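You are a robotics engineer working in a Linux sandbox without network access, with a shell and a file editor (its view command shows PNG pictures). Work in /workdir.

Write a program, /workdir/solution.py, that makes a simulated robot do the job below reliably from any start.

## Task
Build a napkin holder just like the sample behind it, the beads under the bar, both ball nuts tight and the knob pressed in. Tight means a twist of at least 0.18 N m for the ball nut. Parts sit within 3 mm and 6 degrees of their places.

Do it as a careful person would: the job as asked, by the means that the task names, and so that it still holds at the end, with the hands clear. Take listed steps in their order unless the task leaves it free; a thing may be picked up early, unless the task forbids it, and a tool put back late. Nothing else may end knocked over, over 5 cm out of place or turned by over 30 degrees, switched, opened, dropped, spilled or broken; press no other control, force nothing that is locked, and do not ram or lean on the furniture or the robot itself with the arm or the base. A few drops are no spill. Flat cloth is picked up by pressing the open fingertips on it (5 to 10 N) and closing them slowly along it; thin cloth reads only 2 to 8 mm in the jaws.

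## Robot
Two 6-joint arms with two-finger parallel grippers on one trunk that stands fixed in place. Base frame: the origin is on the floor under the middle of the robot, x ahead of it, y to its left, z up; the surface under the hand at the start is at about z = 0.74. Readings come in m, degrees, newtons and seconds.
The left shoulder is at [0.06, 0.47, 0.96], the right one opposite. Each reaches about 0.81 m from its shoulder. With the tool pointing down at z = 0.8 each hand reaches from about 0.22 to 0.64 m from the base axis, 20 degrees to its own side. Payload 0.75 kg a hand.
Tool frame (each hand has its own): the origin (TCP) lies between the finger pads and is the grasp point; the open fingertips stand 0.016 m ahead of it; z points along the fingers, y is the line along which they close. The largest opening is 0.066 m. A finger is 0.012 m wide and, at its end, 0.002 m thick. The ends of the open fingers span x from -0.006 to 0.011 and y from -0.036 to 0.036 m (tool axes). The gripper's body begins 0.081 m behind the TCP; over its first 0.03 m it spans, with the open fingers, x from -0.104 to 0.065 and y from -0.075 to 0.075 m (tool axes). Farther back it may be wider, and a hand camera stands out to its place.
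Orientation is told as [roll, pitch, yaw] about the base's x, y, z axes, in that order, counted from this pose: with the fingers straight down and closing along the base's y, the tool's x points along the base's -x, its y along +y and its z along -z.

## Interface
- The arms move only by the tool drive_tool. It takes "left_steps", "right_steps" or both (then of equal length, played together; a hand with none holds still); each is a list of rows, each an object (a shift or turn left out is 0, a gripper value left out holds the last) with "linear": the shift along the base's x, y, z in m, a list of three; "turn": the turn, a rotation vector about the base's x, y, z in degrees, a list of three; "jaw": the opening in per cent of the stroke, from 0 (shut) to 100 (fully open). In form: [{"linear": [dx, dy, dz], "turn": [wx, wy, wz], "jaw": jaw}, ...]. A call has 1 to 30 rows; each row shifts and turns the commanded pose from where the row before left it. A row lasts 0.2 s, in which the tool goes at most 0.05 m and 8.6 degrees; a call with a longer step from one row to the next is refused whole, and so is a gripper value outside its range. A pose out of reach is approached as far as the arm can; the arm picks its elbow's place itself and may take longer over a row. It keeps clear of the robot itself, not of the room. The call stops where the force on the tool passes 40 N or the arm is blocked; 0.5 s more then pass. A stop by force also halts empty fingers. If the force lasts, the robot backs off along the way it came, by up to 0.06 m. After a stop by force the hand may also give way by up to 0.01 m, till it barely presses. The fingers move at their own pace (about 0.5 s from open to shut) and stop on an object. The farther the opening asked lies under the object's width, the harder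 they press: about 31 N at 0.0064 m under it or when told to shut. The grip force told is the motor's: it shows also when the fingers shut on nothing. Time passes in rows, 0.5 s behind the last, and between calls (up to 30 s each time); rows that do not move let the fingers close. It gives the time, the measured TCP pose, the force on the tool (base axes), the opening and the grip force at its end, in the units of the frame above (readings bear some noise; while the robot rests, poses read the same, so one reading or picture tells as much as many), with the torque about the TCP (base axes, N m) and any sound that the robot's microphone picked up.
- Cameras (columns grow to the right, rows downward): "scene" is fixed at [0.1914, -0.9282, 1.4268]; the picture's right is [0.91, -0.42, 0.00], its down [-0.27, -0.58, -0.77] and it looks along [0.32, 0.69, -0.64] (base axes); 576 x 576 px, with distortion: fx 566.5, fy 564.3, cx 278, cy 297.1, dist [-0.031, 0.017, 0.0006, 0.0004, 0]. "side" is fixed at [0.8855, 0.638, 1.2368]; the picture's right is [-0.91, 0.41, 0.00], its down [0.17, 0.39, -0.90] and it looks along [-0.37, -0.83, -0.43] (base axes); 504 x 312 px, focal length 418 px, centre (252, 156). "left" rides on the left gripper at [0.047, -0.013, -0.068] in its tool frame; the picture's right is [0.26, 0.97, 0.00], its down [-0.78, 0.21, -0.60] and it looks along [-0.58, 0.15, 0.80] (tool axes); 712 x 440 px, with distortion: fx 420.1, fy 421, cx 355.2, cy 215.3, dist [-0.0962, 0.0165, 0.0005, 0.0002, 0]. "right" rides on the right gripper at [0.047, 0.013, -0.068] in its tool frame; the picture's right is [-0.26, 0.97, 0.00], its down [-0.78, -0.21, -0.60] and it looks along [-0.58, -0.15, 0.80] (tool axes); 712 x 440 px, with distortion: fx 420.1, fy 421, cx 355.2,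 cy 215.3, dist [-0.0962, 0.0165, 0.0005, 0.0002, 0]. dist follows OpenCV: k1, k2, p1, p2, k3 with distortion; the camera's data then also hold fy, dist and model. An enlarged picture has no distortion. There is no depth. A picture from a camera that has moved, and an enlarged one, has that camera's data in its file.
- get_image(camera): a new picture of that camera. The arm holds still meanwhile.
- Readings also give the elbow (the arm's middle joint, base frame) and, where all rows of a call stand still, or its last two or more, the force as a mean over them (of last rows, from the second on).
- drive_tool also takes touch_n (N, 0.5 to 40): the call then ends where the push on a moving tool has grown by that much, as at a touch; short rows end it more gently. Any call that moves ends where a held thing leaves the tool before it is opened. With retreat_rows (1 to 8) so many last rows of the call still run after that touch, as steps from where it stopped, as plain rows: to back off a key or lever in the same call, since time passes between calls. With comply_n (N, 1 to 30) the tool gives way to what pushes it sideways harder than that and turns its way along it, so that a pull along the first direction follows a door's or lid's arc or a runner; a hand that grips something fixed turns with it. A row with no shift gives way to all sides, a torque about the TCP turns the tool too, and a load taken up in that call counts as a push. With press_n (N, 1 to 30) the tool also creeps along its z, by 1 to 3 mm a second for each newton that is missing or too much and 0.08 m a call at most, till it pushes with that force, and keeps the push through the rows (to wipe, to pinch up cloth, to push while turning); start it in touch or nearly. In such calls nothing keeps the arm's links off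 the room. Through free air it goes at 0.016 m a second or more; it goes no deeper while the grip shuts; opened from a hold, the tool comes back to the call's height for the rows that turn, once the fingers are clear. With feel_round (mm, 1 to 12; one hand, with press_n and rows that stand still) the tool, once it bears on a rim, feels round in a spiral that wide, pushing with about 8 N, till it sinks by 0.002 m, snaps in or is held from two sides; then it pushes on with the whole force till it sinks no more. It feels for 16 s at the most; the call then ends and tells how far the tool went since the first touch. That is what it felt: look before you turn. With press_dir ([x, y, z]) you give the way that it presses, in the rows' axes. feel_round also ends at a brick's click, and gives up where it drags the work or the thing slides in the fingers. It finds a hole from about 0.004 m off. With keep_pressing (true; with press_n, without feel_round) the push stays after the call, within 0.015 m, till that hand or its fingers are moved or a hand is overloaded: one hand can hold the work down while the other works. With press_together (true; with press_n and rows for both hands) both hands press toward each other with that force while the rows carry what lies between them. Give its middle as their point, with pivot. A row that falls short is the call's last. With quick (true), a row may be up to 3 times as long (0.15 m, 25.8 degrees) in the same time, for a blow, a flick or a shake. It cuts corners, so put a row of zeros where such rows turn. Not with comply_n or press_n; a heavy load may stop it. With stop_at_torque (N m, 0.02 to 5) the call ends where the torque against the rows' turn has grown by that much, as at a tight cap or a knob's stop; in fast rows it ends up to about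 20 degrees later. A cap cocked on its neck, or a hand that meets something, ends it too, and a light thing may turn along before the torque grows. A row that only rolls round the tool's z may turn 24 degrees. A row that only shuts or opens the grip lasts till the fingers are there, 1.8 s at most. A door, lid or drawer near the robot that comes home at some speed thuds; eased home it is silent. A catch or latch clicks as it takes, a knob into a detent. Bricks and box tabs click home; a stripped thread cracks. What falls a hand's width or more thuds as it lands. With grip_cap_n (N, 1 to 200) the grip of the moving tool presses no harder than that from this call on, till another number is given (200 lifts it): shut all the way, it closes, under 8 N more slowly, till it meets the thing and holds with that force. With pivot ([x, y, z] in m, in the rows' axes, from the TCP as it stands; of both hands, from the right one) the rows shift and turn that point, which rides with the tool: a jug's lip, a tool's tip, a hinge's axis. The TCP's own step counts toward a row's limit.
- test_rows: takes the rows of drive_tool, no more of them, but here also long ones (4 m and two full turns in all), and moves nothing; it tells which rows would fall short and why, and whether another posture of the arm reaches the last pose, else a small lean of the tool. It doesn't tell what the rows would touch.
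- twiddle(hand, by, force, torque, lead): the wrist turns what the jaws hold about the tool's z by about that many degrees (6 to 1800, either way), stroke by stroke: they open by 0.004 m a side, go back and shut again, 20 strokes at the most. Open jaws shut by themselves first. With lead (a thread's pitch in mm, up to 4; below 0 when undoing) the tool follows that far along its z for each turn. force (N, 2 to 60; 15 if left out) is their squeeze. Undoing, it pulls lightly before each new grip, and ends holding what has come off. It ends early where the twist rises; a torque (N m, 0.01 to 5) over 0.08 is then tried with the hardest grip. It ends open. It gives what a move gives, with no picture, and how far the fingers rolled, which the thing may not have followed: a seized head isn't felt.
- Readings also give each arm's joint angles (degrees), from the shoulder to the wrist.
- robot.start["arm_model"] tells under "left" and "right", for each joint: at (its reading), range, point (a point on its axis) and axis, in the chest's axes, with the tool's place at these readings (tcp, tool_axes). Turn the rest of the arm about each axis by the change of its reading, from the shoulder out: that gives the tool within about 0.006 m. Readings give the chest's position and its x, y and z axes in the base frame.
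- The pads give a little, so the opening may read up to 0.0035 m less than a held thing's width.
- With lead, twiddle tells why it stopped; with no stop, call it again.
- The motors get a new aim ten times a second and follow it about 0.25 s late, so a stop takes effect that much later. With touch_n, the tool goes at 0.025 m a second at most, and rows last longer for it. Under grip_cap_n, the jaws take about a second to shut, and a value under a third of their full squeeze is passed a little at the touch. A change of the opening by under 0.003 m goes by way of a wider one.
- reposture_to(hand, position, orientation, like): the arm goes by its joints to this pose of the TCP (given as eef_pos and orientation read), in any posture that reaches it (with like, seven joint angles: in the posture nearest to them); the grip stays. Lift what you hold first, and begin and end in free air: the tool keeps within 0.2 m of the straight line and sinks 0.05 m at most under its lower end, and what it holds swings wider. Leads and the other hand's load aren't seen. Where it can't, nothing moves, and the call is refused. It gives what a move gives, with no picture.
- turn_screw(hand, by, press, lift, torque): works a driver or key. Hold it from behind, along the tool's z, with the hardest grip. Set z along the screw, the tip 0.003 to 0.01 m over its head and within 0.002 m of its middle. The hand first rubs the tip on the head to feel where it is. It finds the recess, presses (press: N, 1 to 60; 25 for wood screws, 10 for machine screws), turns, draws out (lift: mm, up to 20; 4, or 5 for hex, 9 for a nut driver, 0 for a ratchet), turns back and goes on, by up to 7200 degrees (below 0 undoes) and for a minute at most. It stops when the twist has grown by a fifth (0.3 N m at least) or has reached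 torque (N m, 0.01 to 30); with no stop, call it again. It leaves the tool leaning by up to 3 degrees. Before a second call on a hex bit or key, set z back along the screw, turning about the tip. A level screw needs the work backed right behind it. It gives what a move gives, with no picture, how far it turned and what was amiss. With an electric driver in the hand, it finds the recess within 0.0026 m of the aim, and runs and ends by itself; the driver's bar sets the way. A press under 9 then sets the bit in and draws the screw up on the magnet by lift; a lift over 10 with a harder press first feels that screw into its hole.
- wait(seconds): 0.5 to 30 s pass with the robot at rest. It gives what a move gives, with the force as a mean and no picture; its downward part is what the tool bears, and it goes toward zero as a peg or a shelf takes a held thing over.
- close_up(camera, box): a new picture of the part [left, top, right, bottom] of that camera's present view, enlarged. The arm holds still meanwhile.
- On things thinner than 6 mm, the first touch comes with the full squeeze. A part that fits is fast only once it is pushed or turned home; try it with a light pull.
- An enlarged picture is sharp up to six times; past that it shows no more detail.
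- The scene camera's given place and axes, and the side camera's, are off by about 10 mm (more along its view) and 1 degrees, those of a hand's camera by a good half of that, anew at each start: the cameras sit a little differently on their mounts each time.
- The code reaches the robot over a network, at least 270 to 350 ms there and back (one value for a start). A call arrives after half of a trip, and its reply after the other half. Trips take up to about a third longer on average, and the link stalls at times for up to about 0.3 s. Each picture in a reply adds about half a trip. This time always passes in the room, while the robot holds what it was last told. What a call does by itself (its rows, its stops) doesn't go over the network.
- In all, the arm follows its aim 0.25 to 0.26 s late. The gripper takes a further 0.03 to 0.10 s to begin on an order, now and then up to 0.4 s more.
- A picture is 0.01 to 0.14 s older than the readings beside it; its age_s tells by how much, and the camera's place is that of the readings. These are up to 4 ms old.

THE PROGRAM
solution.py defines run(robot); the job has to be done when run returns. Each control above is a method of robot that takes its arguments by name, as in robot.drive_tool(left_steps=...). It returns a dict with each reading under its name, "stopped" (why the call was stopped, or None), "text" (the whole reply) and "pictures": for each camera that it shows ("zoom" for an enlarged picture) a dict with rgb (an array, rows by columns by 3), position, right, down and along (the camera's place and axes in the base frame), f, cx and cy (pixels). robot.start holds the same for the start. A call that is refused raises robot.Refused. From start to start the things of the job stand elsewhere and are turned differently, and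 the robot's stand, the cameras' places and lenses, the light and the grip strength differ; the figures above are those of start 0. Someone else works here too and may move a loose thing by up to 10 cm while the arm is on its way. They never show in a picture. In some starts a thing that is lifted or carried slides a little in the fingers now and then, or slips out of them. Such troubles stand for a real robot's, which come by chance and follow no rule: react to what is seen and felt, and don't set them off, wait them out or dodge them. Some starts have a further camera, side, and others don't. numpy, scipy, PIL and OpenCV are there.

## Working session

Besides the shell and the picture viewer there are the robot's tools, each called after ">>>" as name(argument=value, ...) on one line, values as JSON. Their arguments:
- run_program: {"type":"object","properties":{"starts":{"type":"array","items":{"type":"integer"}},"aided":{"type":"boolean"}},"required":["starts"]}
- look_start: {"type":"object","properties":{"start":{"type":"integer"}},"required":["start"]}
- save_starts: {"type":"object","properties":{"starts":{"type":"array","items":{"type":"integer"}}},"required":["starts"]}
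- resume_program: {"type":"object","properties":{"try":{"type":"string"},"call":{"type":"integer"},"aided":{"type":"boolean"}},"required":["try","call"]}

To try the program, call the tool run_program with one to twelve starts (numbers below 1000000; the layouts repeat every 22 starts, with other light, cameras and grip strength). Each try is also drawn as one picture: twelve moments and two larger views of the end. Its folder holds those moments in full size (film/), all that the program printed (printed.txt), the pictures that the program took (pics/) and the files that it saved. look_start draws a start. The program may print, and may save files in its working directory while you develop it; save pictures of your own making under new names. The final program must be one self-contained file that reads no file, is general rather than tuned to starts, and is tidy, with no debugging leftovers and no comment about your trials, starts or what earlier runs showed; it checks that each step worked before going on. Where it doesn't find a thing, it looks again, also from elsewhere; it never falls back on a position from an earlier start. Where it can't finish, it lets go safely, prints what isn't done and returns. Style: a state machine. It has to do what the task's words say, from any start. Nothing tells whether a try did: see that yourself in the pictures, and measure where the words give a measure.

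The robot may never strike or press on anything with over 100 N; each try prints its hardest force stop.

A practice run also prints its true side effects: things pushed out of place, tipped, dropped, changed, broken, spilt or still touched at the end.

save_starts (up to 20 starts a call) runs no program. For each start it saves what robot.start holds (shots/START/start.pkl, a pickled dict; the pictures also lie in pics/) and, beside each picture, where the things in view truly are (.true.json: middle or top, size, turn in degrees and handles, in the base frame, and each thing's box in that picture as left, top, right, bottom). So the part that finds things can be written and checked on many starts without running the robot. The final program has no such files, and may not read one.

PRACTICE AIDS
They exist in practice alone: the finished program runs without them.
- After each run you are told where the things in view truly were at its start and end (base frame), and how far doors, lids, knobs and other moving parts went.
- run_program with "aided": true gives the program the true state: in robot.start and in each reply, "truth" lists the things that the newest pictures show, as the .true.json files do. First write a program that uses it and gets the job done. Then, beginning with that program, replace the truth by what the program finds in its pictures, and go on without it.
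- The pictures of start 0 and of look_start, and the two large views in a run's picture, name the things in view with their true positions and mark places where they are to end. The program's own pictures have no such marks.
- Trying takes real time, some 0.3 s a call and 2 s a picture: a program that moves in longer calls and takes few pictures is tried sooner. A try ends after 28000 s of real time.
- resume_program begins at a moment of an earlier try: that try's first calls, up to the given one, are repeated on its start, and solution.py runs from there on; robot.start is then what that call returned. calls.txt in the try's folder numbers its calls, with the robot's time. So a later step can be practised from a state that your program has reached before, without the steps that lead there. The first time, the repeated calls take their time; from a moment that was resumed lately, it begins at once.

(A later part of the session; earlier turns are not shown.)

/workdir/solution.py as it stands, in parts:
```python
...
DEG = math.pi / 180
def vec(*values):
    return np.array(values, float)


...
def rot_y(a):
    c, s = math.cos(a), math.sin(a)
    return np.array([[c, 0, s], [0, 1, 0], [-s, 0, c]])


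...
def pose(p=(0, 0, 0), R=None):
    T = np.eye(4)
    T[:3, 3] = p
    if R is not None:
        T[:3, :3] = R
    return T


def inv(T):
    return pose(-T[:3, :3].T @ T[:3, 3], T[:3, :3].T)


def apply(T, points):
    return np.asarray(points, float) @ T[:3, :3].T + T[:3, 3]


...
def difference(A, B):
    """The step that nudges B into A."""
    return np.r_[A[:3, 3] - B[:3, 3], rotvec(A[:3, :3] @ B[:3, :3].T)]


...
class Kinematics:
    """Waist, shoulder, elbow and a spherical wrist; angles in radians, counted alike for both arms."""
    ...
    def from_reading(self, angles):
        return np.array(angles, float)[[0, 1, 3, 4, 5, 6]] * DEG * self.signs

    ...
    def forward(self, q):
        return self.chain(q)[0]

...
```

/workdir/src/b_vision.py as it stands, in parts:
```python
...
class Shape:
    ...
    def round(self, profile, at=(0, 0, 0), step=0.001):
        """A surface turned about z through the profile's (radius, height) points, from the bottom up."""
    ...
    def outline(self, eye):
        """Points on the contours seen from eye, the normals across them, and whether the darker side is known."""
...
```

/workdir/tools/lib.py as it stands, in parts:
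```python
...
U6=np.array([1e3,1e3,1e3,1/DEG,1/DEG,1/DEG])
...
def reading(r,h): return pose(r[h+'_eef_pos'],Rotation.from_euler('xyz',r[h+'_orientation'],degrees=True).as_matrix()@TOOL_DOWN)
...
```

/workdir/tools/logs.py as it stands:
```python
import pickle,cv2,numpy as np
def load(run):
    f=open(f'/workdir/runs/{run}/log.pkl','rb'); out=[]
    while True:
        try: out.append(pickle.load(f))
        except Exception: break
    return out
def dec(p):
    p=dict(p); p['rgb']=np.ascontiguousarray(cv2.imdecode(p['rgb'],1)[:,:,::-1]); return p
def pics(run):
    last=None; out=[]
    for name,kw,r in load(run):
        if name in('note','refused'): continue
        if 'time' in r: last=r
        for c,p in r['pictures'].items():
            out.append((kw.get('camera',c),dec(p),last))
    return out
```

View /workdir/view/a.png

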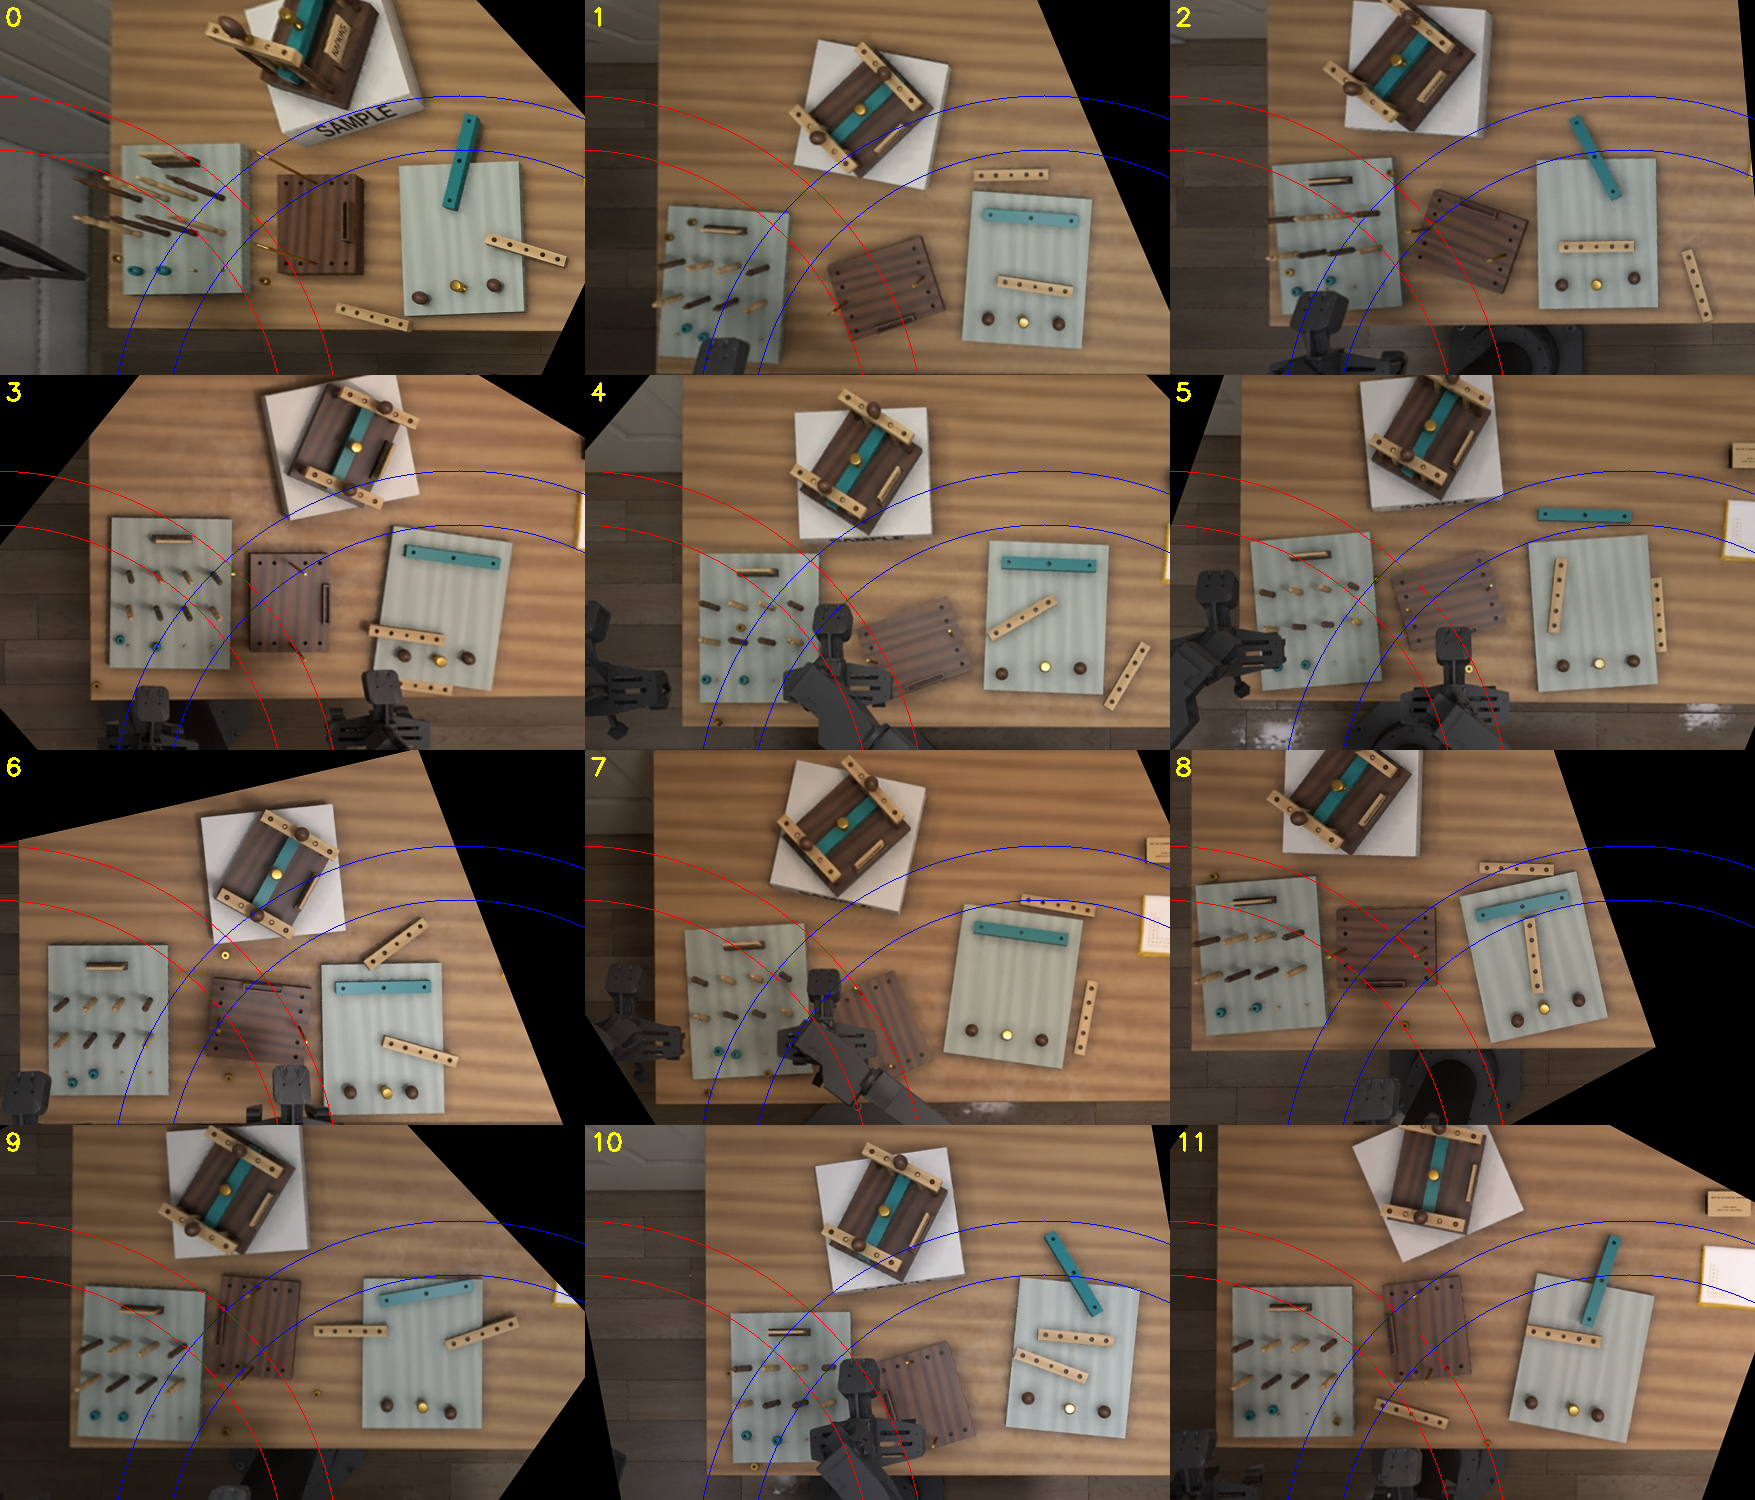

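View /workdir/view/b.png

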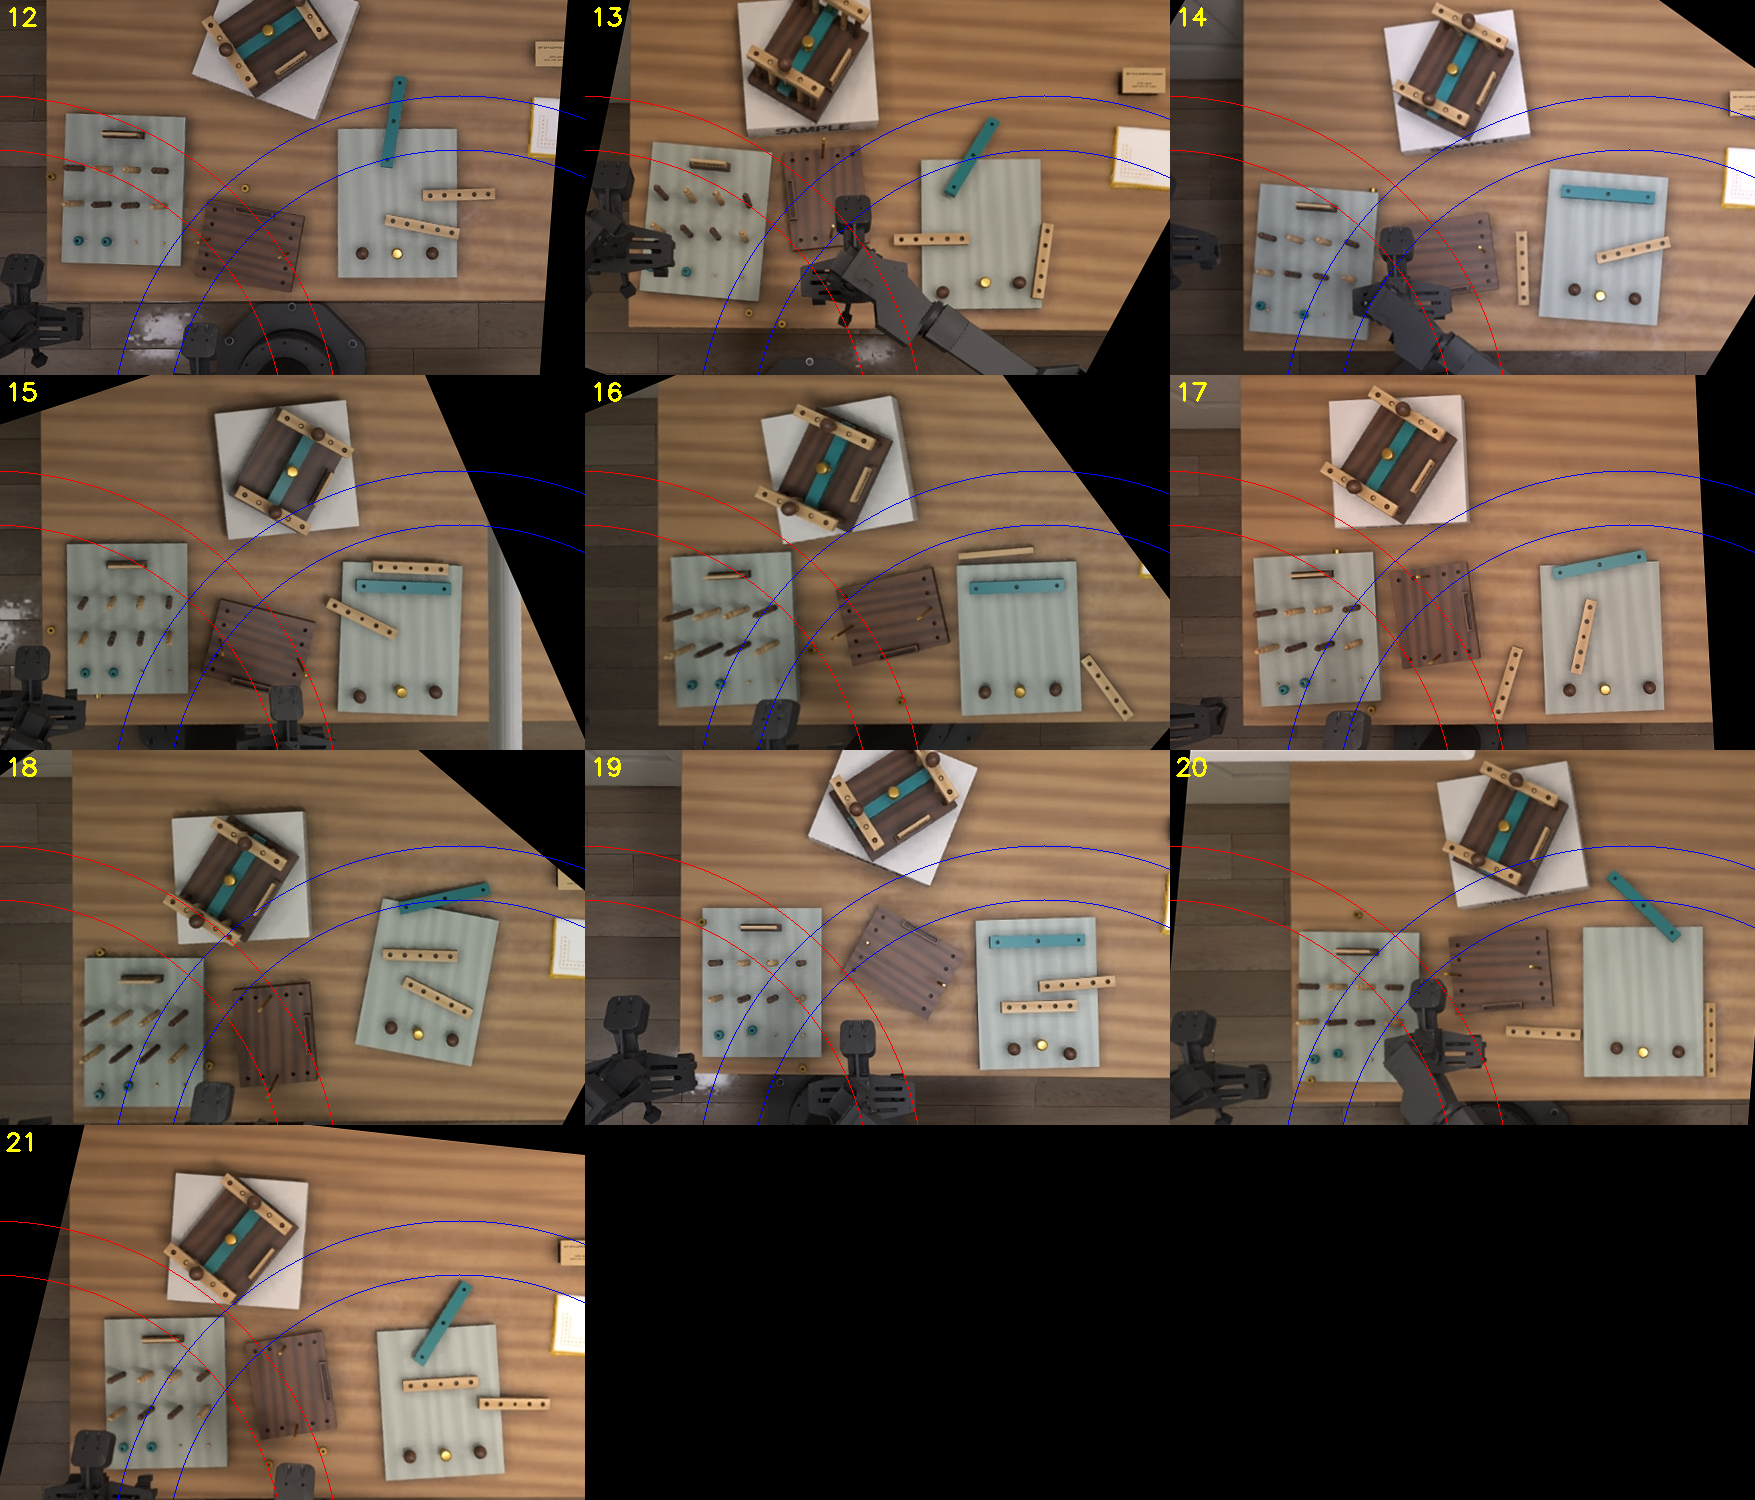

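View /workdir/view/c.png

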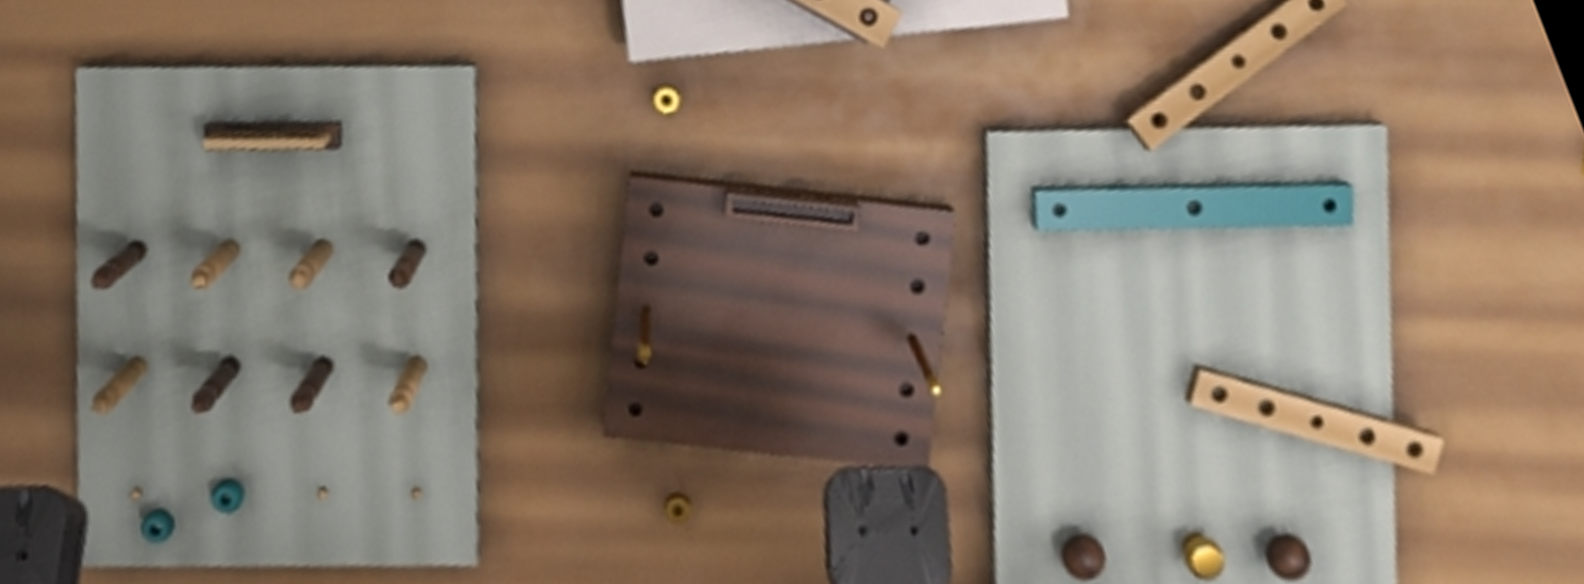

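```bash
cd /workdir
cd tools; cat > t_g.py <<'E'
from t_fing import *
g={'zt': 0.016, 'xc': 0.003, 'hw': 0.005139, 'sa': 0.005567, 'sb': 0.016012, 'y0': 0.000519, 'ys': 0.003605, 'xa': 0.000862, 'za': -0.002541, 'ca': 0.003785, 'cb': 0.010248, 'th': 0.000953, 'ox': 0.005829, 'oy': 0.013497}
c=vec(.0473,0,-.0685); Gt=pose(c)@pose((0,0,0),rot_y(-3.08*DEG))@pose(-(c-vec(.0042,0,.0044)))
L=.04
def p(x,z,dy=0): return (apply(Gt,vec(x,g['y0']+g['ys']*(g['zt']-z)/L+dy,z))*1e3).round(2)
for n,v in dict(a=p(g['xc']+g['hw'],g['zt']),b=p(g['xc']-g['hw'],g['zt']),a2=p(g['xc']+g['hw']+g['sa'],g['zt']-L),b2=p(g['xc']-g['hw']-g['sb'],g['zt']-L),
 o=p(g['xc']+g['hw'],g['zt'],g['th']),o2=p(g['xc']+g['hw']+g['ox'],g['zt']-L,g['th']+g['oy']),c=p(g['xa'],g['za']),c1=p(g['xa']+g['ca'],g['za']-.025),c2=p(g['xa']-g['cb'],g['za']-.025)).items(): print(n,v)
# which source of joint angles is least noisy
for run in ['005_start0','005_start6']:
    out,B,st=pickle.load(open(f'/tmp/pnp_{run}.pkl','rb')); K=Kinematics(st['arm_model']['right'],st['chest position'])
    M=np.array([difference(inv(o[0])@o[1],inv(out[0][0])@out[0][1])*U6 for o in out]); print('cam vs pose',M.std(0))
    M=np.array([difference(inv(K.forward(K.from_reading(o[6]['right_joint angles'])))@o[1],inv(out[0][0])@out[0][1])*U6 for o in out]); print('cam vs joints',M.std(0))
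    M=np.array([difference(K.forward(K.from_reading(o[6]['right_joint angles'])),o[0])*U6 for o in out]); print('pose vs joints',M.std(0))
E
python3 t_g.py
```

```text
a [ 7.61  0.52 18.39]
b [-2.65  0.52 17.84]
a2 [ 15.32   4.12 -21.25]
b2 [-16.49   4.12 -22.96]
o [ 7.61  1.47 18.39]
o2 [ 15.58  18.57 -21.24]
c [ 1.34  2.19 -0.51]
c1 [  6.47   4.44 -25.27]
c2 [ -7.55   4.44 -26.03]
cam vs pose [0.245 0.315 0.208 0.073 0.061 0.031]
cam vs joints [0.313 0.313 0.26  0.059 0.071 0.045]
pose vs joints [0.23  0.205 0.241 0.051 0.065 0.054]
cam vs pose [0.266 0.222 0.246 0.041 0.068 0.042]
cam vs joints [0.265 0.226 0.327 0.061 0.076 0.054]
pose vs joints [0.268 0.178 0.298 0.061 0.06  0.046]
```

```bash
cd /workdir; ls; wc -l src/* tools/*; cat src/a_geometry.py
```

```text
exp
pics
runs
shots
solution.py
src
start0
tools
view
  164 src/a_geometry.py
  374 src/b_vision.py
   36 src/dev_log.py
   62 tools/lib.py
   17 tools/logs.py
   12 tools/m.py
    8 tools/m2.py
   17 tools/mont.py
   24 tools/t_cal.py
   32 tools/t_cal2.py
   36 tools/t_fing.py
   12 tools/t_fing0.py
   28 tools/t_fric.py
   10 tools/t_fric2.py
   13 tools/t_g.py
    8 tools/t_geo.py
   11 tools/t_kin.py
   28 tools/t_pnp.py
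   16 tools/t_top.py
   21 tools/truth.py
  929 total
import itertools
import math

import cv2
import numpy as np
from scipy.optimize import least_squares
from scipy.spatial import ConvexHull
from scipy.spatial.transform import Rotation

cv2.setNumThreads(1)

# ---------------------------------------------------------------- rigid motions

UP = np.array([0.0, 0.0, 1.0])
TOOL_DOWN = np.diag([-1.0, 1.0, -1.0])
DEG = math.pi / 180
MM = 0.001
PIXEL_ORIGIN = 0.0


def vec(*values):
    return np.array(values, float)


def norm(v):
    return float(np.linalg.norm(v))


def unit(v):
    return np.asarray(v, float) / (np.linalg.norm(v, axis=-1, keepdims=True) + 1e-12)


def wrap(angle, period=2 * math.pi):
    return (angle + period / 2) % period - period / 2


def rot(rotvec):
    return cv2.Rodrigues(np.asarray(rotvec, float))[0]


def rotvec(R):
    return Rotation.from_matrix(R).as_rotvec()


def rot_x(a):
    c, s = math.cos(a), math.sin(a)
    return np.array([[1, 0, 0], [0, c, -s], [0, s, c]])


def rot_y(a):
    c, s = math.cos(a), math.sin(a)
    return np.array([[c, 0, s], [0, 1, 0], [-s, 0, c]])


def rot_z(a):
    c, s = math.cos(a), math.sin(a)
    return np.array([[c, -s, 0], [s, c, 0], [0, 0, 1]])


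def pose(p=(0, 0, 0), R=None):
    T = np.eye(4)
    T[:3, 3] = p
    if R is not None:
        T[:3, :3] = R
    return T


def inv(T):
    return pose(-T[:3, :3].T @ T[:3, 3], T[:3, :3].T)


def apply(T, points):
    return np.asarray(points, float) @ T[:3, :3].T + T[:3, 3]


def shifted(T, shift):
    return pose(T[:3, 3] + shift, T[:3, :3])


def nudged(T, step):
    """T shifted by step[:3] and turned about its own origin by step[3:], both in the outer axes."""
    return pose(T[:3, 3] + step[:3], rot(step[3:]) @ T[:3, :3])


def difference(A, B):
    """The step that nudges B into A."""
    return np.r_[A[:3, 3] - B[:3, 3], rotvec(A[:3, :3] @ B[:3, :3].T)]


def yaw_of(T):
    return math.atan2(T[1, 0], T[0, 0])


def heading(a):
    return vec(math.cos(a), math.sin(a), 0)


def turn_between(a, b):
    """The least rotation that takes direction a to direction b."""
    axis = np.cross(a, b)
    return rot(unit(axis) * math.atan2(norm(axis), float(np.dot(a, b))))


def tool_axes(yaw, tilt=0.0, lean=0.0):
    """Fingers down; the camera looks toward yaw, the fingertips are tilted that way and leant to its left."""
    return rot_z(yaw) @ rot_y(-tilt) @ rot_x(lean) @ TOOL_DOWN


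# ---------------------------------------------------------------- arm kinematics


class Kinematics:
    """Waist, shoulder, elbow and a spherical wrist; angles in radians, counted alike for both arms."""

    def __init__(self, model, chest):
        points = np.array(model["point"], float)
        at = np.array(model["at"], float) * DEG
        self.shoulder = np.round(points[1] + chest, 3)
        upper = points[3] - points[1]
        self.upper = norm(upper)
        self.crank = math.atan2(norm(upper[:2]), upper[2]) - at[1]
        self.fore = norm(points[5] - points[3])
        self.hand = norm(np.array(model["tcp"]) - points[5])
        side = math.copysign(1, model["axis"][0][2])
        self.signs = vec(side, 1, 1, side, 1, side)
        limits = np.array(model["range"], float)[[0, 1, 3, 4, 5, 6]] * DEG
        self.low, self.high = limits[:, 0], limits[:, 1]

    def from_reading(self, angles):
        return np.array(angles, float)[[0, 1, 3, 4, 5, 6]] * DEG * self.signs

    def chain(self, q):
        """The tool's pose, and a point on each joint's axis with that axis."""
        waist = rot_z(q[0])
        elbow = self.shoulder + waist @ rot_y(q[1] + self.crank) @ UP * self.upper
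        fore = waist @ rot_y(q[1] + q[2])
        wrist = elbow + fore[:, 2] * self.fore
        rolled = fore @ rot_z(q[3])
        R = rolled @ rot_y(q[4]) @ rot_z(q[5])
        points = np.array([self.shoulder, self.shoulder, elbow, wrist, wrist, wrist])
        axes = np.array([UP, waist[:, 1], waist[:, 1], fore[:, 2], rolled[:, 1], R[:, 2]])
        return pose(wrist + R[:, 2] * self.hand, R), points, axes

    def forward(self, q):
        return self.chain(q)[0]

    def jacobian(self, q):
        T, points, axes = self.chain(q)
        return np.vstack([np.cross(axes, T[:3, 3] - points).T, axes.T])

    def inverse(self, T):
        """Joint angles with the elbow up and the wrist bent down, or None beyond the arm's length."""
        d = T[:3, 3] - T[:3, 2] * self.hand - self.shoulder
        span = norm(d)
        if not 0.05 < span < self.upper + self.fore:
            return None
        at_shoulder = math.acos((self.upper ** 2 + span ** 2 - self.fore ** 2) / (2 * self.upper * span))
        at_elbow = math.acos((self.upper ** 2 + self.fore ** 2 - span ** 2) / (2 * self.upper * self.fore))
        q0 = math.atan2(d[1], d[0])
        q1 = math.atan2(norm(d[:2]), d[2]) - at_shoulder - self.crank
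        q2 = math.pi - at_elbow + self.crank
        W = (rot_z(q0) @ rot_y(q1 + q2)).T @ T[:3, :3]
        return vec(q0, q1, q2, math.atan2(W[1, 2], W[0, 2]), math.acos(min(1.0, max(-1.0, W[2, 2]))),
                   math.atan2(W[2, 1], -W[2, 0]))
```

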